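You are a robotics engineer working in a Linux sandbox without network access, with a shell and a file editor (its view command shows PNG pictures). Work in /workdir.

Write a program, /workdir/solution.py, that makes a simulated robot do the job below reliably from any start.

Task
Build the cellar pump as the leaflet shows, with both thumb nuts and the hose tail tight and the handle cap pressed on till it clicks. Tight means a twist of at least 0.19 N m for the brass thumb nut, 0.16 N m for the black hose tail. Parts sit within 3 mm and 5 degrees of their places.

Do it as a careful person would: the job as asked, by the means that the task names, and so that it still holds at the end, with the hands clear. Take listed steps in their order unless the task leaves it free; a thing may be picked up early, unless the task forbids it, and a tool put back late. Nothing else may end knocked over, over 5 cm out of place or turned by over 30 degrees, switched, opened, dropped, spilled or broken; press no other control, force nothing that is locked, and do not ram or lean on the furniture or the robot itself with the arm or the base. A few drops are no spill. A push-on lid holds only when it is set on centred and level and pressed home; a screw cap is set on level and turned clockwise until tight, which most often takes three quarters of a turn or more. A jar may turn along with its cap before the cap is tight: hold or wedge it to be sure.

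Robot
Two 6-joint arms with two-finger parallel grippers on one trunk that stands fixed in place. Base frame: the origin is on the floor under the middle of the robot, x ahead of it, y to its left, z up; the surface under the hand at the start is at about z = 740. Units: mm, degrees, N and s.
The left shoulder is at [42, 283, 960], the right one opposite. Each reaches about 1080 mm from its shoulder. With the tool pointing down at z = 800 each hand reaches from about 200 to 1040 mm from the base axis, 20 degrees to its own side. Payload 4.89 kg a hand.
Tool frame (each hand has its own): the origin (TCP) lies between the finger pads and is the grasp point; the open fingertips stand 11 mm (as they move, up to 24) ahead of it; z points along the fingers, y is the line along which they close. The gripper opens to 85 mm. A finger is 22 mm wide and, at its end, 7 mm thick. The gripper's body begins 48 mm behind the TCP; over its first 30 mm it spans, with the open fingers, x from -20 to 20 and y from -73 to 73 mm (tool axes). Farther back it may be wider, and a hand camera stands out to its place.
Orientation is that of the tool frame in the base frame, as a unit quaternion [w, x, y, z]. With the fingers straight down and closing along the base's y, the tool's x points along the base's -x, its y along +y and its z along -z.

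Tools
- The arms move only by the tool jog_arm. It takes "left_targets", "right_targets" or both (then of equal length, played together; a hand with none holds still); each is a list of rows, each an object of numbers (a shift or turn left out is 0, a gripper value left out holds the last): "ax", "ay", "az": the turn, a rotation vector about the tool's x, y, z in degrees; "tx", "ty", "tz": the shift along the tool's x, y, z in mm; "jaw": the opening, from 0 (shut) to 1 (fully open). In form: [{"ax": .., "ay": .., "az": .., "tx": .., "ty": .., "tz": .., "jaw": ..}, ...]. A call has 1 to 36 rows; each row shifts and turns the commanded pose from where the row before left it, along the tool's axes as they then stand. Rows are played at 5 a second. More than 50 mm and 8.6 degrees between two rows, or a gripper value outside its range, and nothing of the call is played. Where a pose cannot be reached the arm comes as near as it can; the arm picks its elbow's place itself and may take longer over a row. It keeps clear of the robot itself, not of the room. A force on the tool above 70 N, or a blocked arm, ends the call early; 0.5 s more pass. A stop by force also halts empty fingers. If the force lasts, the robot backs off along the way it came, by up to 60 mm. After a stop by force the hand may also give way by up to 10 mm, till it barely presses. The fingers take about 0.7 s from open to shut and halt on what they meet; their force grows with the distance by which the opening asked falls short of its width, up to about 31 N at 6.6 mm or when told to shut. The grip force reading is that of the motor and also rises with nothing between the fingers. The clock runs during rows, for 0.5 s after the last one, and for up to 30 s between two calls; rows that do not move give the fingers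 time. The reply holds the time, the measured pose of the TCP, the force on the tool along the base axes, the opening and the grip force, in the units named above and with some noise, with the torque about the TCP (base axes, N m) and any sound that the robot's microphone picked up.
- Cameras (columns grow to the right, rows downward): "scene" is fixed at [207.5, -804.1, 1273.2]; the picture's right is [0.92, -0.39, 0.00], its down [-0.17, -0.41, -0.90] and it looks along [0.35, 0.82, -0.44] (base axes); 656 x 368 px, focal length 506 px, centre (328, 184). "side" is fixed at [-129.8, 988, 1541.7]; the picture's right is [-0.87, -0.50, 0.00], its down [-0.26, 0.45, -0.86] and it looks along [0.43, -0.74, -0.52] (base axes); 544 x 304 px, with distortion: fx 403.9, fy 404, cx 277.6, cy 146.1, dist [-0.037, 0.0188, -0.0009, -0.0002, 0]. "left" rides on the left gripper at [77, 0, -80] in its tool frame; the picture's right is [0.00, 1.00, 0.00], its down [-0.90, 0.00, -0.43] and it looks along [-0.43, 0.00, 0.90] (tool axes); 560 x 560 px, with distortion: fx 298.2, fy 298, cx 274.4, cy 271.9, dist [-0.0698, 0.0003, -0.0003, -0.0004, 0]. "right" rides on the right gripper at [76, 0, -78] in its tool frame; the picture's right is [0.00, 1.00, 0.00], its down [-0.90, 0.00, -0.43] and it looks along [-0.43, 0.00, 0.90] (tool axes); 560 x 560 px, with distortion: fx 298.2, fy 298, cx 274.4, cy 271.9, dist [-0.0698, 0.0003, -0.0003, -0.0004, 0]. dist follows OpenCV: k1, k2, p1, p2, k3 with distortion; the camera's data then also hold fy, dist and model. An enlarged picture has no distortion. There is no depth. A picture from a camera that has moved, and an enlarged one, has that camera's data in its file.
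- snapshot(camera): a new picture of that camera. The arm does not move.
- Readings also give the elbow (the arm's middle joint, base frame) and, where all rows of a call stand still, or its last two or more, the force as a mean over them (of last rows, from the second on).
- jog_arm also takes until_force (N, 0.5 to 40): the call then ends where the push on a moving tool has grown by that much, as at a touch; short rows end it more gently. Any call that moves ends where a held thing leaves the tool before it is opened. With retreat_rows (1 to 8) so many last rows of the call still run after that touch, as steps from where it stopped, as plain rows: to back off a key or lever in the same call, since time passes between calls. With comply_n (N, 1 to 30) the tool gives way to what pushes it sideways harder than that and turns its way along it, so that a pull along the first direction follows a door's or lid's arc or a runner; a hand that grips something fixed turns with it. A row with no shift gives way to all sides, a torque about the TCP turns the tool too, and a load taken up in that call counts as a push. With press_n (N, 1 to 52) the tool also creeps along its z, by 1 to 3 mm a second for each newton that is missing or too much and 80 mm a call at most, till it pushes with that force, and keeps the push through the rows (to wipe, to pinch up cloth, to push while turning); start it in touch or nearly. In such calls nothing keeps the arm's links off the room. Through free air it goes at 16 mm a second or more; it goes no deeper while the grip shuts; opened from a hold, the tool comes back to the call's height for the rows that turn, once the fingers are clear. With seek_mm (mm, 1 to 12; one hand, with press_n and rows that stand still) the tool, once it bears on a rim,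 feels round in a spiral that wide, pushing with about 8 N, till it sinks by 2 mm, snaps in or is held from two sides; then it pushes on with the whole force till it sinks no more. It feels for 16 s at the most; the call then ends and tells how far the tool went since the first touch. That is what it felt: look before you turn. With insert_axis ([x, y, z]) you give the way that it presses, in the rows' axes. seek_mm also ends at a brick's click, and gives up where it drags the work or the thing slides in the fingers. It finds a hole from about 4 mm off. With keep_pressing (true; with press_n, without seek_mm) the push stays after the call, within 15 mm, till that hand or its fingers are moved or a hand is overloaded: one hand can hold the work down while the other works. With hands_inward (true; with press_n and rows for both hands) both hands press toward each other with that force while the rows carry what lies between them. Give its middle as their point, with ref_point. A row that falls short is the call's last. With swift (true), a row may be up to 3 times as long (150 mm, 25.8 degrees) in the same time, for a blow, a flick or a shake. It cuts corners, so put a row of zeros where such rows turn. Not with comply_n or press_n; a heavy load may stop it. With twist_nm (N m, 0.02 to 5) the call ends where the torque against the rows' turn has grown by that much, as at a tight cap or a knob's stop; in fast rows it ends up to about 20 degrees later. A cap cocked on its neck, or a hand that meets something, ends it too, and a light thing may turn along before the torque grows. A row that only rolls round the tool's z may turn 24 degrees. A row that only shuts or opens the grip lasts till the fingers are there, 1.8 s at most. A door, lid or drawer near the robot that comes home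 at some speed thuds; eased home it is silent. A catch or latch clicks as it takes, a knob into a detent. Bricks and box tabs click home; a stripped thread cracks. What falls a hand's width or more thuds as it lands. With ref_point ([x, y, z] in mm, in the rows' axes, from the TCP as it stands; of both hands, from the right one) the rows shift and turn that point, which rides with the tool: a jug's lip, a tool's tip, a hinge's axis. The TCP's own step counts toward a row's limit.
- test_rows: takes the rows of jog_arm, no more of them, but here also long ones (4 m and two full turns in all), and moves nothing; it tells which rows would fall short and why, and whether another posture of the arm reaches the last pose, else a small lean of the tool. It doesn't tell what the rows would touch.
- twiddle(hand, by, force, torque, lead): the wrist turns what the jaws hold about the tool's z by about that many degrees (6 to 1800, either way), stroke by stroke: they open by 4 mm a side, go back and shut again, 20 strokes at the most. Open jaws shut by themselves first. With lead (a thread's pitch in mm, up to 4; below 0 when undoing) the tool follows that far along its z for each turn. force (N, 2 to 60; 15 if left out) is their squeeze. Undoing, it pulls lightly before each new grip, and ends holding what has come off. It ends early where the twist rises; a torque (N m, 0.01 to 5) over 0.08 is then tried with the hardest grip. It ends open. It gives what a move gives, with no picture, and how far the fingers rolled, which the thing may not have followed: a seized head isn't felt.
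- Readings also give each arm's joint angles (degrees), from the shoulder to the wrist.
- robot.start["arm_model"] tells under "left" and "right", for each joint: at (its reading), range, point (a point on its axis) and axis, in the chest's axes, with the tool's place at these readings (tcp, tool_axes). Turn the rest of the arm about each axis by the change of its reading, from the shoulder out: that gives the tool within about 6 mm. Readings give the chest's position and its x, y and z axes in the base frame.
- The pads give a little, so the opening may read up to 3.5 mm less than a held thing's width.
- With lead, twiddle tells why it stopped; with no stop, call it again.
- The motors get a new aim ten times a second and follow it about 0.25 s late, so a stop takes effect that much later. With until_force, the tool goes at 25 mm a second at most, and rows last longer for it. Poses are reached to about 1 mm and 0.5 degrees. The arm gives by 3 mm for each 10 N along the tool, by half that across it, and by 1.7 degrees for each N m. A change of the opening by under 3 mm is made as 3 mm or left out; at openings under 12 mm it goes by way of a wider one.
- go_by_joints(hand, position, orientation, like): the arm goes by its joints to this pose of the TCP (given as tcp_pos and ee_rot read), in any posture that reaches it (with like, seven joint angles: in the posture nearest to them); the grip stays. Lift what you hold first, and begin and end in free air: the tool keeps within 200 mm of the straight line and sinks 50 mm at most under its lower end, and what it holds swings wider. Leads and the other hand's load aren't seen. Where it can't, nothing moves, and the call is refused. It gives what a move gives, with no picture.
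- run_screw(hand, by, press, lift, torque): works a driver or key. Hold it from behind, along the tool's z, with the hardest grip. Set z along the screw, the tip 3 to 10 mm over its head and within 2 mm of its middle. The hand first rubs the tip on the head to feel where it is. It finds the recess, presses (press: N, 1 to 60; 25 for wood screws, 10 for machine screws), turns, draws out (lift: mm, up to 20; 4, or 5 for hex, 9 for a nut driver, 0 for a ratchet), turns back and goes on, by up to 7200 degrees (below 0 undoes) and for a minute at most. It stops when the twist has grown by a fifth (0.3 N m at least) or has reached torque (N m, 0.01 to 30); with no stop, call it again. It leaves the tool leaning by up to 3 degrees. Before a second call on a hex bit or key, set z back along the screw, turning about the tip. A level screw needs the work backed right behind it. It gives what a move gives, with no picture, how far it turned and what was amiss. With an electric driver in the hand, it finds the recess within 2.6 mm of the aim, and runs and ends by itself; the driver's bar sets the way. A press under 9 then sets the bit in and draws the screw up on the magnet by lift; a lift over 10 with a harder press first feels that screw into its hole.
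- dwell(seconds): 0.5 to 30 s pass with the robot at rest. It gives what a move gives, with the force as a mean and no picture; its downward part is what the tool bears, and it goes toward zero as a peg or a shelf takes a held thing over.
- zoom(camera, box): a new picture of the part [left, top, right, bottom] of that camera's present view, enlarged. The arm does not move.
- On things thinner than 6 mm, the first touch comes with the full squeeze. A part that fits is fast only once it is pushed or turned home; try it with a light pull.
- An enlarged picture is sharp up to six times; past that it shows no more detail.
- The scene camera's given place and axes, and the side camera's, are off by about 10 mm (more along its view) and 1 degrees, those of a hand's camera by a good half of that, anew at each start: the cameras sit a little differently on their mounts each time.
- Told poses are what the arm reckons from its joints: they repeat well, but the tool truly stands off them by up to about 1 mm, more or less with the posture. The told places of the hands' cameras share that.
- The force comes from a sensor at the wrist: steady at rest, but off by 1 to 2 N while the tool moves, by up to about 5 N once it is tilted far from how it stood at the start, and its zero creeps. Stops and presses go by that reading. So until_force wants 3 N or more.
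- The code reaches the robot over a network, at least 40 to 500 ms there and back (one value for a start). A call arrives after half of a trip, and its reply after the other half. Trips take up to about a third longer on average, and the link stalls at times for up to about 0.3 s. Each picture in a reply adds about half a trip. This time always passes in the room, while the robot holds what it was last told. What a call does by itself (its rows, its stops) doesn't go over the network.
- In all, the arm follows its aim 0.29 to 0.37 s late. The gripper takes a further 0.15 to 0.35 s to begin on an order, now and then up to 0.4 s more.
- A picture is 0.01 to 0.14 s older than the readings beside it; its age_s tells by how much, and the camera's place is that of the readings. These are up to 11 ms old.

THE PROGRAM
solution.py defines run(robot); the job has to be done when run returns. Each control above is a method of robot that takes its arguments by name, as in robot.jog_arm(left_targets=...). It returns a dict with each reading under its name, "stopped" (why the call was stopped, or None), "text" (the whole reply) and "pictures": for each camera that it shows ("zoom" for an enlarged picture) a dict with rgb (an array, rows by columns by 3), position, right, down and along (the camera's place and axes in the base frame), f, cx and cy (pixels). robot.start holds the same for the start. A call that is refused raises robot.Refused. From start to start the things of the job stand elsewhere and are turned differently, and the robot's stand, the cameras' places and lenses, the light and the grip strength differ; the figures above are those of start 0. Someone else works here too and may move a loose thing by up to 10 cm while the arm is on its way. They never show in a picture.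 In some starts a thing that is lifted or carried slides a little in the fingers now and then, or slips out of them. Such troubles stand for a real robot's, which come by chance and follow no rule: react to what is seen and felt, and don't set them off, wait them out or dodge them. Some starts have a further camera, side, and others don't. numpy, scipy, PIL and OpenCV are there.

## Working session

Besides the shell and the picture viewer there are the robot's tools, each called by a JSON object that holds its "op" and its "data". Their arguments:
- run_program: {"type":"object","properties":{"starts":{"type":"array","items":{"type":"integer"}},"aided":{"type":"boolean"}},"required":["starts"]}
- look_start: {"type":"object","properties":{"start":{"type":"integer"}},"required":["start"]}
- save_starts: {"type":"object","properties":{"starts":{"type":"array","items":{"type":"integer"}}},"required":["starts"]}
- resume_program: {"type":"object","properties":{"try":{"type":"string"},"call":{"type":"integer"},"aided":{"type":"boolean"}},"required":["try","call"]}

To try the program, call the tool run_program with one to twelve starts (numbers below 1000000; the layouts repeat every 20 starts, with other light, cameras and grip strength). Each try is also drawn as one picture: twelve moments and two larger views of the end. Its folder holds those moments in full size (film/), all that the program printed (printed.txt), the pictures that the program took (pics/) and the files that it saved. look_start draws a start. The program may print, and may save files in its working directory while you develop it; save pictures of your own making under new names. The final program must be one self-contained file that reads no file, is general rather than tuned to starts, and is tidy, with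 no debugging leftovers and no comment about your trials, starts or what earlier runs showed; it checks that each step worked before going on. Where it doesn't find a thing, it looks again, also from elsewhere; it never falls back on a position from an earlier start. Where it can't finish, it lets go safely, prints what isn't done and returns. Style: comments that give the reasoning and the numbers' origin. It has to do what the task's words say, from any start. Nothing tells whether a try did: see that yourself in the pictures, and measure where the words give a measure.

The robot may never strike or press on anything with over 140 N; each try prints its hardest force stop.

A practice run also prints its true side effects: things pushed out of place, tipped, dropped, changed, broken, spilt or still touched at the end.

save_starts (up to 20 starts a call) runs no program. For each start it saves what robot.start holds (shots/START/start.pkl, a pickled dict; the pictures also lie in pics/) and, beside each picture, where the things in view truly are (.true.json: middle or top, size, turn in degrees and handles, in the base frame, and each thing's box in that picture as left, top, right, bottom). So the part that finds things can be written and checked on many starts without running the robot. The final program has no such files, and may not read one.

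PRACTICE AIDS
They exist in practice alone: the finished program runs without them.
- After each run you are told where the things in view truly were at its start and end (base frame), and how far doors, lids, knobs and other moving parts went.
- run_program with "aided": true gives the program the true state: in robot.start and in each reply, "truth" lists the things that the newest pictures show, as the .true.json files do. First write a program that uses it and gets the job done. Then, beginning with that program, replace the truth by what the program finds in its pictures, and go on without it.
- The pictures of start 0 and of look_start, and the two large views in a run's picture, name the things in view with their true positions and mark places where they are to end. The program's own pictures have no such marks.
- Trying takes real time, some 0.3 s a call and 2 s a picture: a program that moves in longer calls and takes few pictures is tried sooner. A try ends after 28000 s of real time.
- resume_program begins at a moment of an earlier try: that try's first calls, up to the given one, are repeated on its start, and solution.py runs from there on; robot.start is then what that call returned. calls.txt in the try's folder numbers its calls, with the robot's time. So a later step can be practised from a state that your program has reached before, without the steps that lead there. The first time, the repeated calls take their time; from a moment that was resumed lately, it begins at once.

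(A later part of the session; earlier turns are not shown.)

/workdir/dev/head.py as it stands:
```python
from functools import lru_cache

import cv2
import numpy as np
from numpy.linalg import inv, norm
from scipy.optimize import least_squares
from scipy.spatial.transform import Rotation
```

```bash
cd /workdir/dev; cat p3_vision.py p4_hand.py
```

```text
# ------------------------------------------------------------------ pictures and model fitting


class View:
    """One undistorted picture with its camera's pose (x right, y down, z along the view)."""

    def __init__(self, picture, correction=np.eye(4)):
        self.told = np.eye(4)
        axes = np.column_stack([picture['right'], picture['down'], picture['along']])
        self.told[:3, :3] = Rotation.from_matrix(axes).as_matrix()
        self.told[:3, 3] = picture['position']
        self.camera = self.told @ correction
        # Pixel i covers i to i + 1 in the camera's data; arrays index its middle.
        self.f, self.centre = picture['f'], np.array([picture['cx'], picture['cy']]) - 0.5
        self.rgb = np.ascontiguousarray(picture['rgb'])
        self.size = np.array(self.rgb.shape[1::-1])
        self.screens = []  # (solids, pose) of things that may stand in the way
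        # The square root lifts the faint edges within black parts.
        smooth = cv2.GaussianBlur(np.sqrt(self.rgb.astype(np.float32) + 20) * 20, (0, 0), 1.0)
        gx = cv2.Sobel(smooth, cv2.CV_32F, 1, 0, scale=0.125)
        gy = cv2.Sobel(smooth, cv2.CV_32F, 0, 1, scale=0.125)
        self.tensor = np.dstack([(gx * gx).mean(2), (gx * gy).mean(2), (gy * gy).mean(2)])
        self.grain = float(np.sqrt(np.median(self.tensor[..., 0] + self.tensor[..., 2])))

    @property
    def eye(self):
        return self.camera[:3, 3]

    def pixels(self, points):
        p = place(inv(self.camera), points)
        return self.centre + self.f * p[..., :2] / np.maximum(p[..., 2:], 1e-3)

    def scale(self, point):
        """Pixels to the millimetre at this point."""
        return self.f / place(inv(self.camera), point)[2]

    def shows(self, points, border=3):
        uv = self.pixels(points)
        return ((uv > border) & (uv < self.size - 1 - border)).all(-1)

    def on_plane(self, pixel, z):
        ray = self.camera[:3, :3] @ np.r_[(np.asarray(pixel) - self.centre) / self.f, 1.0]
        return self.eye + ray * (z - self.eye[2]) / ray[2]

    def seen_edges(self, solids, T, step, screens=()):
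        """The model's edge points and directions, in its own frame, that this picture can show."""
        eye = place(inv(T), self.eye)
        points, tangents = edges(solids, eye, step)
        keep = self.shows(place(T, points))
        for others, at in [(solids, T), *self.screens, *screens]:
            local = inv(at) @ T
            keep[keep] = ~hidden(others, place(local, points[keep]), place(local, eye))
        return points[keep], tangents[keep]

    def normals(self, points, tangents):
        along = unit(self.pixels(points + 0.1 * tangents) - self.pixels(points))
        return np.c_[-along[:, 1], along[:, 0]]

    def strength(self, uv, normals):
        """How much more the picture changes across an edge than along it, at these pixels."""
        uv = uv.astype(np.float32)
        xx, xy, yy = np.moveaxis(cv2.remap(self.tensor, uv[..., 0], uv[..., 1], cv2.INTER_LINEAR), -1, 0)
        nx, ny = normals[:, :1], normals[:, 1:]
        across = np.maximum(xx * nx * nx + 2 * xy * nx * ny + yy * ny * ny, 0)
        return np.sqrt(across) - 2 * np.sqrt(np.maximum(xx + yy - across, 0))

    def match(self, points, tangents, sigma):
        """For each model point the offset (px) to the picture's edges within about sigma (px),
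        how sure that is (0 to 1), and the change of the offset with the point's place."""
        uv, normals = self.pixels(points), self.normals(points, tangents)
        offsets = np.arange(-np.ceil(3 * sigma + 1), np.ceil(3 * sigma + 1) + 1)
        s = self.strength(uv[:, None] + normals[:, None] * offsets[:, None], normals)
        left, middle, right = s[:, :-2], s[:, 1:-1], s[:, 2:]
        peak = (middle > left) & (middle >= right) & (middle > 0)
        where = offsets[1:-1] + 0.5 * (left - right) / np.minimum(left - 2 * middle + right, -1e-6)
        where = np.where(peak, where, 0)
        clear = middle ** 2 / (middle ** 2 + (2.5 * self.grain + 0.4) ** 2)
        weight = peak * clear * np.exp(-0.5 * (where / sigma) ** 2)
        p = place(inv(self.camera), points)
        slope = np.c_[normals, -(normals * p[:, :2]).sum(1) / p[:, 2]] * (self.f / p[:, 2:])
        return ((weight * where).sum(1) / (weight.sum(1) + 1e-9), weight.max(1),
                slope @ self.camera[:3, :3].T)


def fit(solids, T, views, reach=3.0, trust=(3.0, 3.0), screens=()):
    """Moves a model from pose T till its edges lie on those in the views.

    Edges are first sought about `reach` mm round the model's, then ever closer. `trust` tells
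    how far (mm, degrees) the true pose may be from T; it holds what the views leave open.
    Gives the pose and the share of the model's edges that each view bears out."""
    start = T
    stiffness = np.repeat(1 / np.square(trust), 3)
    sigmas = np.geomspace(reach, 0.2, int(2.5 * np.log(reach / 0.2)) + 2)
    for stage, sigma in enumerate(sigmas):
        if stage % 3 == 0:
            steps = [max(0.6, 3.5 / view.scale(T[:3, 3])) for view in views]
            seen = [view.seen_edges(solids, T, step, screens) for view, step in zip(views, steps)]
            if sum(len(points) for points, _ in seen) < 12:
                return T, [0.0] * len(views)
            middle = np.vstack([points for points, _ in seen]).mean(0)
        for _ in range(3):
            pivot = place(T, middle)
            normal = np.diag(stiffness)
            pull = stiffness * np.r_[place(start, middle) - pivot, rotvec(start @ inv(T))]
            support = []
            for view, step, (points, tangents) in zip(views, steps, seen):
                if len(points) < 6:
                    support.append(0.0)
                    continue
                points, scale = place(T, points), view.scale(pivot)
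                offset, sure, slope = view.match(points, tangents @ T[:3, :3].T, max(sigma * scale, 0.9))
                rows = np.c_[slope, np.radians(np.cross(points - pivot, slope))]
                # Each 5 mm of edge counts as one measurement, good to 0.1 mm plus 0.3 px.
                weight = sure * step / 5 / ((0.1 + 0.3 * sigma) * scale + 0.3) ** 2
                normal += rows.T @ (rows * weight[:, None])
                pull += rows.T @ (weight * offset)
                support.append(float(sure.mean()))
            move = np.linalg.solve(normal, pull)
            T = shift(*move[:3]) @ about(pivot, turn(*move[3:])) @ T
    return T, support
# ------------------------------------------------------------------ one arm with its gripper and camera

DOWN = turn(y=180)  # fingers straight down, the camera on the side of the robot
STILL = {'tx': 0.0}
# Joint limits that keep clear of the stretched and the folded elbow, of the wrist's flip and of
# the hand meeting its own forearm.
SOFT_LIMITS = np.array([(-160, 160), (-85, 105), (-1, 1), (10, 152), (0, 200), (20, 160), (-168, 168)])


class Trouble(Exception):
    """Something did not go as planned; the step is taken up again from a new look."""


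def posture(T):
    """A tool pose as place, lean from straight down (two numbers) and turn about its own axis."""
    lean = swing(-UP, T[:3, 2])
    return np.r_[T[:3, 3], rotvec(lean)[:2], heading((inv(lean) @ T @ DOWN)[:3, 0])]


def tool_at(x, y, z, lean_x=0.0, lean_y=0.0, yaw=0.0):
    return shift(x, y, z) @ turn(lean_x, lean_y) @ turn(z=yaw) @ DOWN


class Hand:
    def __init__(self, robot, side):
        self.robot, self.side = robot, side
        self.sign = 1 if side == 'left' else -1
        self.read(robot.start)
        model = robot.start['arm_model'][side]
        self.zero, self.pivots, self.axes = (np.array(model[k], float) for k in ('at', 'point', 'axis'))
        self.pivots += robot.start['chest position']
        self.zero_tool = self.tool
        ranges = np.array(model['range'], float)
        self.limits = np.maximum(SOFT_LIMITS[:, 0], ranges[:, 0]), np.minimum(SOFT_LIMITS[:, 1], ranges[:, 1])
        self.lens = robot.start['pictures'][side]
        self.mount = inv(self.tool) @ View(self.lens).told
        self.correction = np.eye(4)  # from the camera's told pose to its true one
        self.piece, self.grasp = None, None  # what it holds, and that piece's pose in the tool frame

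    def read(self, reply):
        w, *xyz = reply[f'{self.side}_ee_rot']
        self.tool = shift(*reply[f'{self.side}_tcp_pos'])
        self.tool[:3, :3] = Rotation.from_quat([*xyz, w]).as_matrix()
        self.joints = np.array(reply[f'{self.side}_joint angles'], float)
        self.force = np.array(reply[f'{self.side}_ft_force'], float)
        self.torque = np.array(reply[f'{self.side}_ft_torque'], float)
        self.gap = float(reply[f'{self.side}_finger_gap'])
        return reply

    # ---- kinematics

    def chain(self, joints):
        """The tool's pose, and a point on each joint's axis and its direction."""
        T, pivots, axes = np.eye(4), [], []
        for pivot, axis, change in zip(self.pivots, self.axes, joints - self.zero):
            pivots.append(place(T, pivot))
            axes.append(T[:3, :3] @ axis)
            step = turn(*axis * change)
            step[:3, 3] = pivot - step[:3, :3] @ pivot
            T = T @ step
        return T @ self.zero_tool, np.array(pivots), np.array(axes)

    def solve(self, goal, joints):
        """The joint angles for a pose near to that of the given ones; None if there are none."""
        for _ in range(12):
            T, pivots, axes = self.chain(joints)
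            spin = cv2.Rodrigues(goal[:3, :3] @ T[:3, :3].T)[0].ravel()
            error = np.r_[goal[:3, 3] - T[:3, 3], 200 * spin]
            if norm(error) < 2:
                return joints
            J = np.c_[np.cross(axes, T[:3, 3] - pivots), 200 * axes].T
            change = np.degrees(J.T @ np.linalg.solve(J @ J.T + 25 * np.eye(6), error))
            joints = joints + change * min(1.0, 25 / np.abs(change).max())
        return None

    def line(self, start, joints, goal):
        """A straight way from start to goal, as (first posture, last posture, last joints), turning
        whichever way round the wrist allows; None if the arm cannot follow it."""
        a, b = posture(start), posture(goal)
        short = wrap(b[5] - a[5])
        slack = np.minimum(self.limits[0], joints - 1), np.maximum(self.limits[1], joints + 1)
        for yaw in (short, short - np.copysign(360, short)):
            b[5], q = a[5] + yaw, joints
            count = 1 + int(max(norm((b - a)[:3]) / 90, norm((b - a)[3:5]) / 15, abs(yaw) / 45))
            for u in np.arange(1, count + 1) / count:
                q = self.solve(tool_at(*a + (b - a) * u), q)
                if q is None or (q < slack[0]).any() or (q > slack[1]).any():
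                    break
            else:
                return a, b.copy(), q
        return None

    # ---- moving

    def jog(self, rows, **options):
        return self.read(self.robot.jog_arm(**{f'{self.side}_targets': rows}, **options))

    def rows_through(self, poses):
        steps = [inv(a) @ b for a, b in zip([self.tool, *poses], poses)]
        return [dict(zip(('tx', 'ty', 'tz', 'ax', 'ay', 'az'), map(float, np.r_[s[:3, 3], rotvec(s)])))
                for s in steps]

    def go(self, goal, speed=1.0):
        """Moves straight to the goal through free air, easing in and out."""
        way = self.line(self.tool, self.joints, goal)
        if way is None:
            raise Trouble(f'the {self.side} arm cannot reach a pose')
        a, b, _ = way
        # A row may have 50 mm and 8.6 degrees.
        length = max(norm((b - a)[:3]) / 44, (norm((b - a)[3:5]) + abs(b[5] - a[5])) / 7.8) / speed
        pace = np.r_[0.3, 0.7, np.ones(int(length)), 0.6, 0.25] if length > 0.25 else np.ones(1)
        poses = [tool_at(*a + (b - a) * u) for u in np.cumsum(pace) / pace.sum()]
        for first in range(0, len(poses), 34):
            reply = self.jog(self.rows_through(poses[first:first + 34]) + [STILL])
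            if reply['stopped']:
                raise Trouble(f"the {self.side} arm was stopped: {reply['stopped']}")

    def settle(self, goal, within=0.2):
        """A move ends up to 1 mm off its aim, but the readings are true: close the rest."""
        for _ in range(4):
            rest = inv(self.tool) @ goal
            if norm(rest[:3, 3]) < within and norm(rotvec(rest)) < 1.5 * within:
                break
            self.go(goal)

    def feel(self, goal, force, step=5.0):
        """Moves slowly toward the goal till the push has grown by `force`. Tells whether it has."""
        rest = inv(self.tool) @ goal
        count = min(35, 1 + int(max(norm(rest[:3, 3]) / step, norm(rotvec(rest)) / 4)))
        start, way = self.tool, goal[:3, 3] - self.tool[:3, 3]
        poses = [shift(*way * u) @ start @ turn(*rotvec(rest) * u) for u in np.arange(1, count + 1) / count]
        return bool(self.jog(self.rows_through(poses), until_force=force)['stopped'])

    def jaws(self, gap):
        return self.jog([{'jaw': float(np.clip(gap / 85, 0, 1))}, STILL])

    # ---- looking

    def camera_over(self, point, away, lean_x=0.0, lean_y=0.0, yaw=0.0):
        """The tool pose from which the camera sees the point `away` mm straight along the tool."""
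        return tool_at(*point, lean_x, lean_y, yaw) @ shift(*-self.mount[:3, 3] - UP * away)

    def look(self, points, border=8.0):
        """An enlarged picture of the room round these points."""
        p = place(inv(self.tool @ self.mount @ self.correction), np.atleast_2d(points))
        depth = np.maximum(p[:, 2:], 20)
        xy = np.clip(p[:, :2] / depth, -1.2, 1.2)
        bent = xy * (1 + self.lens['dist'][0] * (xy * xy).sum(1, keepdims=True))
        uv = [self.lens['cx'], self.lens['cy']] + self.lens['f'] * bent
        side = min(self.lens['rgb'].shape[:2])
        # Past six times an enlarged picture shows no more.
        half = np.clip(np.ptp(uv, axis=0).max() / 2 + border * self.lens['f'] / depth.mean(),
                       side / 11, side / 2)
        middle = np.clip((uv.min(0) + uv.max(0)) / 2, half, side - half)
        frame = [int(round(c)) for c in (*middle - half, *middle + half)]
        view = View(self.robot.zoom(camera=self.side, box=frame)['pictures']['zoom'], self.correction)
        view.screens.append((gripper(round(self.gap))[0], self.tool))
        return view
```

```bash
cd /workdir/dev; cat p6_job.py y_test.py harness.py build.py devlib.py
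```

```text
# ------------------------------------------------------------------ the job


class Piece:
    """One step of the leaflet: a part, where it belongs and how it is held for that."""

    def __init__(self, part, seat, entry, tip, width, base=None, spins=range(0, 360, 15)):
        self.part, self.name = part, part.name
        self.seat = shift(*seat)  # its place in the foot's frame
        self.entry = entry  # how far above that it first meets the pump
        self.tip, self.width = tip, width  # the fingertips' height on it, and its width there
        self.base = base  # the piece that guides it, if that is not the foot
        self.spins = spins  # the ways round in which the fingers may take it
        self.pose, self.fitted = None, False

    def grip(self, spin):
        """The tool's pose in the part's frame when it holds it from above."""
        return tool_at(0, 0, self.tip + tip_depth(self.width), yaw=spin)


def leaflet():
    strainer = Piece(STRAINER, (0, 0, 9.7), 25, 5, 58)
    casing = Piece(CASING, (0, 0, 29.6), 49, 5, 72, spins=(48, 132, 228, 312))
    shaft = Piece(SHAFT, (0, 0, 14), 42, 46, 6)
    impeller = Piece(IMPELLER, (0, 0, 35), 45, 24, 19.8, shaft)
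    seal = Piece(SEAL, (0, 0, 50.4), 30, 4.5, 58.8, casing)
    motor = Piece(MOTOR, (0, 0, 58.4), 22, 54, 55.8)
    nuts = [Piece(NUT, (x, 0, 64.4), 14, 5, 25.6) for x in (-STUD, STUD)]
    poppet = Piece(POPPET, (0, -OUTLET, 61.7), 12, 17.5, 9.8, casing)
    tail = Piece(TAIL, (0, -OUTLET, 58), 33, 33, 21.6, casing)
    cap = Piece(CAP, (0, 0, 137.8), 9, 2.5, 58.2, motor)
    return [strainer, casing, shaft, impeller, seal, motor, *nuts, poppet, tail, cap]


class Job:
    def __init__(self, robot):
        self.robot = robot
        self.hands = [Hand(robot, 'right'), Hand(robot, 'left')]
        self.pieces = leaflet()
        self.foot = None

    def other(self, hand):
        return self.hands[hand is self.hands[0]]

    # ---- keeping clear

    def standing(self, skip=()):
        """The foot and the pieces that are not in a hand, as (part, pose)."""
        held = [hand.piece for hand in self.hands]
        return [(FOOT, self.foot)] + [(piece.part, piece.pose) for piece in self.pieces
                                      if piece.pose is not None and piece not in (*held, *skip)]

    def room(self, points, skip=(), most=30.0):
        """The least distance from these points to anything on the bench."""
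        local = place(inv(self.foot), points)
        least = min(most, distance(BENCH, local).min())
        low = local[:, 2] < 30 + most
        if low.any():
            least = min(least, distance(FIXTURES, local[low]).min())
        for part, T in self.standing(skip):
            near = norm(points - place(T, part.middle), axis=1) < part.radius + least
            if near.any():
                least = min(least, distance(part.solids, place(inv(T), points[near])).min())
        return float(least)

    def load(self, hand):
        """Points all over the gripper and what it holds, in the tool frame."""
        points = gripper(round(hand.gap))[1]
        return np.vstack([points, place(hand.grasp, hand.piece.part.skin)]) if hand.piece else points

    def way(self, hand, goal):
        """The lowest way to the goal that keeps 15 mm from everything, or as much as its ends do."""
        points = self.load(hand)
        ends = [self.room(place(T, points)) for T in (hand.tool, goal)]
        top = max(hand.tool[2, 3], goal[2, 3])
        low = min(hand.tool[2, 3], goal[2, 3])
        for height in (None, *np.arange(low + 20, top, 30), *(top + np.arange(0, 240, 30))):
            stops = [goal]
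            if height is not None:
                stops = [shift(z=height - T[2, 3]) @ T for T in (hand.tool, goal) if height > T[2, 3] + 1] + stops
            at, joints = hand.tool, hand.joints
            for stop in stops:
                line = hand.line(at, joints, stop)
                if line is None:
                    break
                a, b, joints = line
                count = 1 + int(norm((b - a)[:3]) / 15 + norm((b - a)[3:]) / 10)
                if not all(self.room(place(T, points), most=16) >= min(
                        15, ends[0] - 1 + 0.2 * norm(T[:3, 3] - hand.tool[:3, 3]),
                        ends[1] - 1 + 0.2 * norm(T[:3, 3] - goal[:3, 3]))
                        for T in (tool_at(*a + (b - a) * u) for u in np.arange(1, count + 1) / count)):
                    break
                at = stop
            else:
                return stops
        return None

    def travel(self, hand, goal):
        """Takes one hand to a pose, with the other out of its way."""
        other = self.other(hand)
        if other.sign * (other.tool[1, 3] - self.foot[1, 3]) < 430 and not other.piece:
            self.park(other)
        self.move(hand, goal)

    def move(self, hand, goal):
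        stops = self.way(hand, goal)
        if stops is None:
            raise Trouble(f'there is no free way for the {hand.side} hand')
        for stop in stops:
            hand.go(stop)

    def park(self, hand):
        self.move(hand, tool_at(520, self.foot[1, 3] + hand.sign * 520, self.foot[2, 3] + 280))

    def reaches(self, hand, goal):
        return hand.line(hand.zero_tool, hand.zero, goal) is not None

    # ---- measuring

    def calibrate(self, hand):
        """Finds how the camera truly sits on the hand, from the foot seen in six postures."""
        seen = []
        middle = np.array([0, 0, 25.0])
        for away, lean_x, lean_y, yaw in ((330, 0, 0, 0), (230, 0, 0, 0), (240, 0, -28, 0),
                                          (240, -28 * hand.sign, 0, 0), (230, 0, 0, -75), (230, 0, 0, 75)):
            self.travel(hand, hand.camera_over(place(self.foot, middle), away, lean_x, lean_y, yaw))
            view = hand.look(place(self.foot, FOOT.skin), 15)
            T, (support,) = fit(FOOT.solids, self.foot, [view], 6.0, (8.0, 2.0))
            T, (support,) = fit(FOOT.solids, T, [view], 1.5, (8.0, 2.0))
            log('calibrate', hand.side, T[:3, 3], rotvec(T), support)
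            if support > 0.45:
                seen.append((view.told, inv(view.camera) @ T))
        if len(seen) < 4:
            raise Trouble('the foot was not seen well enough')

        def unpack(x):
            return shift(*x[:3]) @ turn(*x[3:6]), shift(*x[6:9]) @ self.foot @ turn(*x[9:])

        def misfit(x):
            # The arm's own errors are about 0.3 mm and 0.1 degrees, the mount's 5 mm and 0.5.
            correction, foot = unpack(x)
            poses = [told @ correction @ relative for told, relative in seen]
            return np.concatenate([np.r_[(place(T, middle) - place(foot, middle)) / 0.3,
                                         rotvec(T @ inv(foot)) / 0.1] for T in poses]
                                  + [x[:3] / 5, x[3:6] / 0.5])

        best = least_squares(misfit, np.zeros(12), loss='soft_l1', f_scale=2.0)
        hand.correction, self.foot = unpack(best.x)
        log('  correction', best.x[:6], 'foot', self.foot[:3, 3], rotvec(self.foot), 'cost', best.cost)

    def screens(self, skip):
        held = [(hand.piece.part.solids, hand.tool @ hand.grasp) for hand in self.hands
                if hand.piece and hand.piece not in skip]
        return [(part.solids, T) for part, T in self.standing(skip)] + held + [(FIXTURES[1:], self.foot)]

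    def measure(self, piece, views, reach=3.0, trust=(3.0, 4.0), at=None):
        T, support = fit(piece.part.solids, piece.pose if at is None else at, views, reach, trust, self.screens([piece]))
        log('  measure', piece.name, T[:3, 3], T[:3, 2], heading(T[:3, 0]), np.array(support))
        return T, min(support)

    # ---- picking up

    def mounting_pose(self, hand, piece, grasp, seat):
        """The tool's pose that puts the piece on its seat, turned as suits the hand best."""
        best = None
        points = gripper(round(min(85, piece.width + 8)))[1]
        for spin in np.arange(0, 360, 15 if piece.part.period is None else 180 if piece.part is CAP else 360):
            goal = seat @ turn(z=spin) @ inv(grasp)
            mark = min(self.room(place(shift(z=3) @ goal, points), [piece]), 8) - abs(posture(goal)[5]) / 60
            if (best is None or mark > best[0]) and self.reaches(hand, goal):
                best = mark, goal
        return best

    def choose_grip(self, piece):
        best = None
        opening = min(85, piece.width + 16)
        points = gripper(round(opening))[1]
        for hand in self.hands:
            for spin in piece.spins:
                grip = piece.grip(spin)
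                goal = piece.pose @ grip
                room = min(self.room(place(goal @ shift(z=-back), points), [piece]) for back in (2, 15, 30, 50))
                mark = 2 * min(room, 8) - abs(posture(goal)[5]) / 60 + 3 * np.tanh(hand.sign * (goal[1, 3] - self.foot[1, 3]) / 100)
                if not self.reaches(hand, goal):
                    continue
                if piece.part.period:
                    mounting = self.mounting_pose(hand, piece, inv(grip), self.foot @ piece.seat)
                    if mounting is None:
                        continue
                    mark += mounting[0]
                if best is None or mark > best[0]:
                    best = mark, hand, grip, opening, room
        log('  grip', best[1].side, posture(piece.pose @ best[2]), 'room', best[4])
        return best[1:4]

    def pick(self, piece, hand, grip, opening):
        back = max(35, piece.part.height - piece.tip + 15)
        self.travel(hand, piece.pose @ grip @ shift(z=-back))
        hand.jaws(opening)
        for last in (False, True):
            T, support = self.measure(piece, [hand.look(place(piece.pose, piece.part.skin))])
            if piece.part.period is None:
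                T = shift(*T[:3, 3] - piece.pose[:3, 3]) @ about(piece.pose[:3, 3], swing(piece.pose[:3, 2], T[:3, 2])) @ piece.pose
            piece.pose = T
            if angle(T[:3, 2], UP) < 3:
                T = about(place(T, piece.part.middle), swing(T[:3, 2], UP)) @ T
            if not last:
                hand.settle(T @ grip @ shift(z=-back), 1.0)
                if hand.feel(T @ grip, 6):
                    raise Trouble('touched')
        hand.settle(T @ grip, 0.4)
        hand.jaws(0)
        log('  closed', hand.gap, hand.force)
        hand.piece, hand.grasp = piece, inv(hand.tool) @ piece.pose
        hand.go(shift(z=45) @ hand.tool, 0.5)
        self.check_grasp(hand, hand.look(place(hand.tool @ hand.grasp, piece.part.skin)))

    def check_grasp(self, hand, view):
        T, support = self.measure(hand.piece, [view], 2.0, (2.0, 3.0), hand.tool @ hand.grasp)
        grasp = inv(hand.tool) @ T
        log('  in hand', grasp[:3, 3], grasp[:3, 2], 'was', hand.grasp[:3, 3], 'gap', hand.gap)
        hand.grasp = grasp

    # ---- putting on

    def align(self, hand, piece):
        """Brings the piece over its seat; gives the tool's pose when it is home."""
        above = shift(z=piece.entry + 8)
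        home = self.mounting_pose(hand, piece, hand.grasp, self.foot @ piece.seat)[1]
        self.travel(hand, above @ home)
        for _ in range(3):
            held = hand.tool @ hand.grasp
            seat = self.foot @ piece.seat
            view = hand.look(np.vstack([place(held, piece.part.skin), place(self.foot, [(x, y, z) for x in (-70, 70) for y in (-40, 40) for z in (10, 78)])]))
            self.check_grasp(hand, view)
            foot, (support,) = fit(FOOT.solids, self.foot, [view], 2.0, (1.0, 0.3), self.screens([])[1:])
            log('  foot', foot[:3, 3], rotvec(foot), support)
            seat = foot @ piece.seat
            if piece.base:
                base, support = self.measure(piece.base, [view], 2.0, (1.0, 0.5))
                spot = place(base @ inv(piece.base.seat), piece.seat[:3, 3] + UP * piece.entry * (piece.part is IMPELLER))
                seat[:2, 3] = spot[:2]
            held = hand.tool @ hand.grasp
            level = swing(held[:3, 2], UP) @ held
            spin = wrap(heading(seat[:3, 0]) - heading(level[:3, 0]), piece.part.period) if piece.part.period else 0
            goal = turn(z=spin) @ level
            goal[:3, 3] = seat[:3, 3]
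            home = goal @ inv(hand.grasp)
            off = (above @ goal)[:3, 3] - held[:3, 3]
            log('  off', off, spin, angle(held[:3, 2], UP))
            hand.settle(above @ home)
            if norm(off[:2]) < 0.5:
                break
        return home

    def lower(self, hand, piece, home):
        touched = hand.feel(shift(z=-4) @ home, 5)
        log('  lowered', touched, hand.tool[:3, 3] - home[:3, 3], hand.force, hand.torque)
        hand.read(self.robot.dwell(seconds=0.5))
        log('  rest', hand.tool[:3, 3] - home[:3, 3], hand.force, hand.torque)

    def release(self, hand, piece):
        piece.pose = hand.tool @ hand.grasp
        hand.jaws(min(85, piece.width + 10))
        hand.piece = None
        hand.go(shift(z=piece.part.height - piece.tip + 25) @ hand.tool, 0.5)
        piece.pose, support = self.measure(piece, [hand.look(place(piece.pose, piece.part.skin))])
        log('  seated at', (inv(self.foot) @ piece.pose)[:3, 3])
        piece.fitted = True


def run(robot):
    pass
NAMES={'strainer ring':'slotted strainer ring','casing':'yellow pump casing','shaft':'white ceramic shaft','impeller':'red impeller','sealing ring':'blue sealing ring','motor':'pump motor','thumb nut':'brass thumb nut','valve poppet':'green valve poppet','hose tail':'black hose tail','handle cap':'yellow handle cap'}
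def things(r):
    t=r['truth']; return t['things'] if isinstance(t,dict) else t
def truth_setup(job,robot):
    th=list(things(robot.start))
    f=[t for t in th if t['name']=='pump foot'][0]; job.foot=shift(*f['centre'][:2],f['foot_top_z'][0])@turn(z=f['yaw'])
    for p in job.pieces:
        t=[t for t in th if t['name']==NAMES[p.name]][0]; th.remove(t)
        p.pose=shift(*t['centre'])@turn(z=t['yaw'])@shift(0,23.5*(p.part is CASING),-t['size'][2]/2)
        if p.part is TAIL: p.pose=shift(638,-232,769)@turn(z=188)@turn(y=104)@shift(0,0,-29.5)
def show(robot,name):
    for t in things(robot.last):
        if t['name']==NAMES.get(name,name): print('   truth',{k:v for k,v in t.items() if k not in('box','size')})
def run(robot):
    job=Job(robot); truth_setup(job,robot)
    for h in job.hands: job.calibrate(h)
    h=job.hands[1]
    for g in (85,60,34,10,0):
        job.travel(h,tool_at(650,140,752+35)); h.jaws(g); h.feel(tool_at(650,140,755),3,2); h.read(robot.dwell(seconds=.5)); print('touch',g,h.gap,h.tool[2,3]-job.foot[2,3],h.force,tip_depth(g)); h.go(shift(z=10)@h.tool)
    for piece in job.pieces[:6]:
        log('=====',piece.name)
        hand,grip,opening=job.choose_grip(piece)
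        job.pick(piece,hand,grip,opening)
        home=job.align(hand,piece)
        job.lower(hand,piece,home)
        job.release(hand,piece); show(robot,piece.name)


# ==== DEV HARNESS (not part of the final program)
import pickle as _pk, os as _os, time as _time
np.set_printoptions(precision=2, suppress=True, linewidth=170)
def _pack(r):
    r=dict(r); r['pictures']={k:{**p,'rgb':cv2.imencode('.png',np.ascontiguousarray(p['rgb']),[cv2.IMWRITE_PNG_COMPRESSION,1])[1]} for k,p in r.get('pictures',{}).items()}; return r
def _unpack(r):
    r=dict(r); r['pictures']={k:{**p,'rgb':cv2.imdecode(p['rgb'],1)} for k,p in r.get('pictures',{}).items()}; return r
def _tape(path):
    out=[]
    with open(path,'rb') as f:
        while True:
            try: out.append(_pk.load(f))
            except EOFError: return out
class _End(BaseException): pass
class _Rec:
    def __init__(s, robot, replay=None, upto=0):
        s.robot=robot; s.n=0; s.upto=upto; s.tape=_tape(replay) if replay else None
        s.Refused=robot.Refused if robot else type('Refused',(Exception,),{})
        s.start=_unpack(s.tape[0][2]) if replay else robot.start
        s.f=open('tape.pkl','wb') if robot else None; s.last=s.start; s.log('start',{},s.start)
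    def log(s,name,kw,r):
        if s.f: _pk.dump((name,kw,_pack(r)),s.f); s.f.flush()
    def __getattr__(s,name):
        def call(**kw):
            s.n+=1
            if s.tape and s.n<=s.upto:
                if s.n>=len(s.tape): raise _End('end of tape')
                n2,kw2,r=s.tape[s.n]; r=_unpack(r); kw=kw2
                if n2!=name: raise _End(f'replay diverged at {s.n}: {name} vs {n2}')
            elif s.robot is None: raise _End('end of replay')
            else: r=getattr(s.robot,name)(**kw)
            s.log(name,kw,r); s.last=r
            extra=[l for l in r['text'].split('\n') if not l.startswith(('t:','left','right','chest','taken','truth')) and 'of its own' not in l]
            if r['stopped'] or extra: print(f'   [{s.n}] {name} stopped={r["stopped"]}',' | '.join(extra)[:300])
            return r
        return call
_R=None
_print=print
def print(*a,**k):
    if _R and _R.tape and _R.robot and _R.n<_R.upto: return
    _print(*[round(float(x),2) if isinstance(x,(float,np.floating)) else x for x in a],**k,flush=True)
def log(*a): print(f'#{_R.n if _R else 0}',*a)
_run=run
def run(robot):
    global _R
    _R=_Rec(robot,REPLAY,UPTO); t0=_time.process_time()
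    try: _run(_R)
    finally: print('cpu',_time.process_time()-t0)
"""build.py [run-dir upto] : dev solution.py with the harness (replaying a tape up to a call); build.py final : the clean program"""
import sys,glob,re,os
def source(extra=True):
    fs=['/workdir/dev/head.py']+sorted(glob.glob('/workdir/dev/p[0-9]*.py'))+(sorted(glob.glob('/workdir/dev/y_*.py')) if extra else [])
    return '\n\n\n'.join(open(f).read().strip('\n') for f in fs)+'\n'
if __name__=='__main__':
    a=sys.argv[1:]
    if a==['final']:
        s=source(False); s=re.sub(r'^ *log\(.*\n','',s,flags=re.M)
    else:
        tape=glob.glob(f'/workdir/runs/{a[0]}*/tape.pkl')[0] if a else None
        s=source()+f'\nREPLAY,UPTO={tape!r},{int(a[1]) if a else 0}\n'+open('/workdir/dev/harness.py').read()
    compile(s,'solution.py','exec'); open('/workdir/solution.py','w').write(s); print(len(s.split('\n')),'lines')
# dev only: load the program's parts and helpers for drawing
import pickle,sys,glob,time
sys.path.insert(0,'/workdir/dev')
from mont import mont
for f in ['/workdir/dev/head.py']+sorted(glob.glob('/workdir/dev/p[0-9]*.py')): exec(compile(open(f).read(),f,'exec'))
np.set_printoptions(precision=2,suppress=True,linewidth=170)
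def load(f): return pickle.load(open(f,'rb'))
def draw(v,items,gamma=0.7,screens=()):
    a=(255*(v.rgb[:,:,::-1]/255.)**gamma).astype(np.uint8)
    for k,(solids,T) in enumerate(items):
        p,t=v.seen_edges(solids,T,max(.4,6/v.scale(T[:3,3])),screens)
        for u in v.pixels(place(T,p)): cv2.circle(a,(int(round(u[0]*4)),int(round(u[1]*4))),3,[(255,0,255),(0,255,0),(0,0,255)][k%3],-1,cv2.LINE_AA,2)
    return a
def tape(run):
    out=[]
    with open(glob.glob(f'/workdir/runs/{run}*/tape.pkl')[0],'rb') as f:
        while True:
            try: out.append(pickle.load(f))
            except EOFError: return out
def pic(t,n):
    p=dict(list(t[n][2]['pictures'].values())[0]); p['rgb']=cv2.imdecode(p['rgb'],1); return p
def bgr(t,n,g=0.75):
    a=(255*(pic(t,n)['rgb'][:,:,::-1]/255.)**g).astype(np.uint8); cv2.putText(a,str(n),(5,25),0,.8,(0,0,255),2); return a
def toolof(r,side):
    w,*v=r[side+'_ee_rot']; T=shift(*r[side+'_tcp_pos']); T[:3,:3]=Rotation.from_quat([*v,w]).as_matrix(); return T
```

```bash
cd /workdir; ls start0 start0/pics runs/* | head -150; cat dev/mont.py; cat dev/x_arm.py
```

```text
runs/002_start0:
calls.txt
film.png
leaf.pkl
leaf.png
printed.txt
solution.py
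z00.pkl
z00.png
z01.pkl
z01.png
z10.pkl
z10.png
z11.pkl
z11.png
z20.pkl
z20.png
z21.pkl
z21.png
zall.pkl
zall.png
zscene.pkl
zscene.png

runs/003_start0:
calls.txt
cap_0.pkl
cap_0.png
cap_1.pkl
cap_1.png
cas_0.pkl
cas_0.png
cas_1.pkl
cas_1.png
film.png
foot_0.pkl
foot_0.png
foot_1.pkl
foot_1.png
hold_0.pkl
hold_0.png
hold_1.pkl
hold_1.png
imp_0.pkl
imp_0.png
imp_1.pkl
imp_1.png
l00.pkl
l00.png
l01.pkl
l01.png
l02.pkl
l02.png
l03.pkl
l03.png
l04.pkl
l04.png
l05.pkl
l05.png
l06.pkl
l06.png
l07.pkl
l07.png
l08.pkl
l08.png
l09.pkl
l09.png
l10.pkl
l10.png
l11.pkl
l11.png
l12.pkl
l12.png
mot_0.pkl
mot_0.png
mot_1.pkl
mot_1.png
nut_0.pkl
nut_0.png
nut_1.pkl
nut_1.png
pop_0.pkl
pop_0.png
pop_1.pkl
pop_1.png
printed.txt
seal_0.pkl
seal_0.png
seal_1.pkl
seal_1.png
shaft_0.pkl
shaft_0.png
shaft_1.pkl
shaft_1.png
solution.py
str_0.pkl
str_0.png
str_1.pkl
str_1.png
tail_0.pkl
tail_0.png
tail_1.pkl
tail_1.png

runs/004_start0:
calls.txt
cap_0.pkl
cap_0.png
cap_1.pkl
cap_1.png
cap_2.pkl
cap_2.png
film.png
foot_left_0.pkl
foot_left_0.png
foot_left_1.pkl
foot_left_1.png
foot_left_2.pkl
foot_left_2.png
foot_left_3.pkl
foot_left_3.png
foot_left_4.pkl
foot_left_4.png
foot_left_5.pkl
foot_left_5.png
foot_left_6.pkl
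foot_left_6.png
foot_left_7.pkl
foot_left_7.png
foot_left_8.pkl
foot_left_8.png
foot_right_0.pkl
foot_right_0.png
foot_right_1.pkl
foot_right_1.png
foot_right_2.pkl
foot_right_2.png
foot_right_3.pkl
foot_right_3.png
foot_right_4.pkl
foot_right_4.png
foot_right_5.pkl
foot_right_5.png
foot_right_6.pkl
foot_right_6.png
foot_right_7.pkl
foot_right_7.png
foot_right_8.pkl
foot_right_8.png
imp_0.pkl
import sys,cv2,numpy as np
def mont(files,cols,out='/tmp/v.png',size=None,flip=False,label=True):
    ims=[]
    for f in files:
        a=cv2.imread(f) if isinstance(f,str) else f
        if flip: a=a[::-1,::-1].copy()
        if size: a=cv2.resize(a,(size,int(size*a.shape[0]/a.shape[1])),interpolation=cv2.INTER_AREA if size<a.shape[1] else cv2.INTER_CUBIC)
        if label and isinstance(f,str): cv2.putText(a,'/'.join(f.split('/')[-1:])[:-4],(3,14),0,0.5,(0,255,255),1)
        ims.append(a)
    h=max(a.shape[0] for a in ims); w=max(a.shape[1] for a in ims)
    rows=(len(ims)+cols-1)//cols
    M=np.zeros((rows*h,cols*w,3),np.uint8)
    for i,a in enumerate(ims): M[i//cols*h:i//cols*h+a.shape[0],i%cols*w:i%cols*w+a.shape[1]]=a
    cv2.imwrite(out,M)
if __name__=='__main__':
    out,cols,size,flip=sys.argv[1],int(sys.argv[2]),int(sys.argv[3]),int(sys.argv[4])
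    mont(sys.argv[5:],cols,out,size or None,flip)
import pickle
DOWN = turn(y=180)
class Arm:
    def __init__(s, robot, side):
        s.robot, s.side = robot, side; s.take(robot.start)
        s.mount = inv(s.T) @ View({**robot.start['pictures'][side]}).told
        s.lens = robot.start['pictures'][side]
    def take(s, r):
        s.r = r; w,*v = r[s.side+'_ee_rot']
        s.T = shift(*r[s.side+'_tcp_pos']); s.T[:3,:3]=Rotation.from_quat([*v,w]).as_matrix()
        s.F = np.array(r[s.side+'_ft_force']); s.M = np.array(r[s.side+'_ft_torque']); s.gap = r[s.side+'_finger_gap']; s.q=r[s.side+'_joint angles']
        return r
    def jog(s, rows, **kw): return s.take(s.robot.jog_arm(**{s.side+'_targets': rows}, **kw))
    def rows(s, G, step=45, astep=8, ease=True):
        d=G[:3,3]-s.T[:3,3]; rv=rotvec(inv(s.T)@G)
        n=max(1,int(np.ceil(max(norm(d)/step,norm(rv)/astep)*(1.5 if ease else 1)))+ease)
        u=np.arange(n+1)/n
        if ease: u=u*u*(3-2*u)
        return [dict(zip(('tx','ty','tz','ax','ay','az'),map(float,np.r_[(s.T@turn(*rv*a))[:3,:3].T@d*(b-a),rv*(b-a)]))) for a,b in zip(u,u[1:])]
    def go(s,G,still=2,step=45,astep=8,ease=True,**kw):
        rows=s.rows(G,step,astep,ease)+[{'tx':0.0}]*still
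        for i in range(0,len(rows),36):
            r=s.jog(rows[i:i+36],**kw)
            if r['stopped']: print('stopped',r['stopped']); break
        return r
    def jaw(s,mm,**kw): return s.jog([dict(jaw=float(np.clip(mm/85,0,1)))],**kw)
    def zoom(s,P,size):
        p=place(inv(s.T@s.mount),P); L=s.lens; x=p[:2]/p[2]; u=np.array([L['cx'],L['cy']])+L['f']*x*(1+L['dist'][0]*x@x)
        h=min(max(size/2*L['f']/p[2],46),280); u=np.clip(u,h,560-h)
        r=s.robot.zoom(camera=s.side,box=[int(round(b)) for b in(*(u-h),*(u+h))]); pic=r['pictures']['zoom']; pic['T']=s.T.copy(); pic['gap']=s.gap; pic['q']=s.q
        return pic
    def lookfrom(s,P,dist,tilt=0,yaw=0,**kw):
        return s.go(shift(*P)@turn(z=yaw)@turn(y=-tilt)@DOWN@shift(-76,0,78-dist),**kw)
def save(name,pic): pickle.dump(pic,open(name+'.pkl','wb'))
np.set_printoptions(precision=2,suppress=True,linewidth=150)
```

View /workdir/start0/pics/000_scene.png

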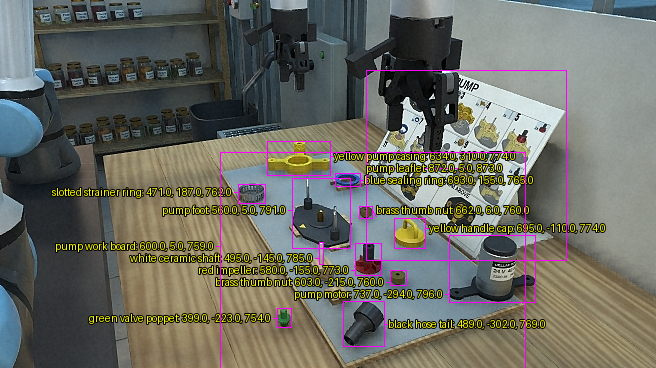

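```bash
cd /workdir; python3 dev/mont.py /tmp/v.png 2 700 0 runs/002_start0/z00.png runs/002_start0/z01.png runs/002_start0/z10.png runs/002_start0/z11.png; python3 dev/mont.py /tmp/v2.png 5 380 1 runs/003_start0/{cap,cas,imp,mot,nut,pop,seal,shaft,str,tail}_{0,1}.png; ls runs/006_start4 runs/007_start4
```

```text
runs/006_start4:
calls.txt
cap_0.pkl
cap_1.pkl
cap_2.pkl
cap_3.pkl
cas_0.pkl
cas_1.pkl
cas_2.pkl
cas_3.pkl
film
film.png
foot_left_0.pkl
foot_left_1.pkl
foot_left_2.pkl
foot_left_3.pkl
foot_left_4.pkl
foot_left_5.pkl
foot_left_6.pkl
foot_left_7.pkl
foot_right_0.pkl
foot_right_1.pkl
foot_right_2.pkl
foot_right_3.pkl
foot_right_4.pkl
foot_right_5.pkl
foot_right_6.pkl
foot_right_7.pkl
fz_left_00.pkl
fz_left_01.pkl
fz_left_02.pkl
fz_left_20.pkl
fz_left_21.pkl
fz_left_22.pkl
fz_left_50.pkl
fz_left_51.pkl
fz_left_52.pkl
fz_right_00.pkl
fz_right_01.pkl
fz_right_02.pkl
fz_right_20.pkl
fz_right_21.pkl
fz_right_22.pkl
fz_right_50.pkl
fz_right_51.pkl
fz_right_52.pkl
imp_0.pkl
imp_1.pkl
imp_2.pkl
imp_3.pkl
mot_0.pkl
mot_1.pkl
mot_2.pkl
mot_3.pkl
nut_0.pkl
nut_1.pkl
nut_2.pkl
nut_3.pkl
pics
pop_0.pkl
pop_1.pkl
pop_2.pkl
pop_3.pkl
printed.txt
seal_0.pkl
seal_1.pkl
seal_2.pkl
seal_3.pkl
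shaft_0.pkl
shaft_1.pkl
shaft_2.pkl
shaft_3.pkl
solution.py
str_0.pkl
str_1.pkl
str_2.pkl
str_3.pkl
tail_0.pkl
tail_1.pkl
tail_2.pkl
tail_3.pkl

runs/007_start4:
calls.txt
film
film.png
pics
printed.txt
solution.py
tape.pkl
```

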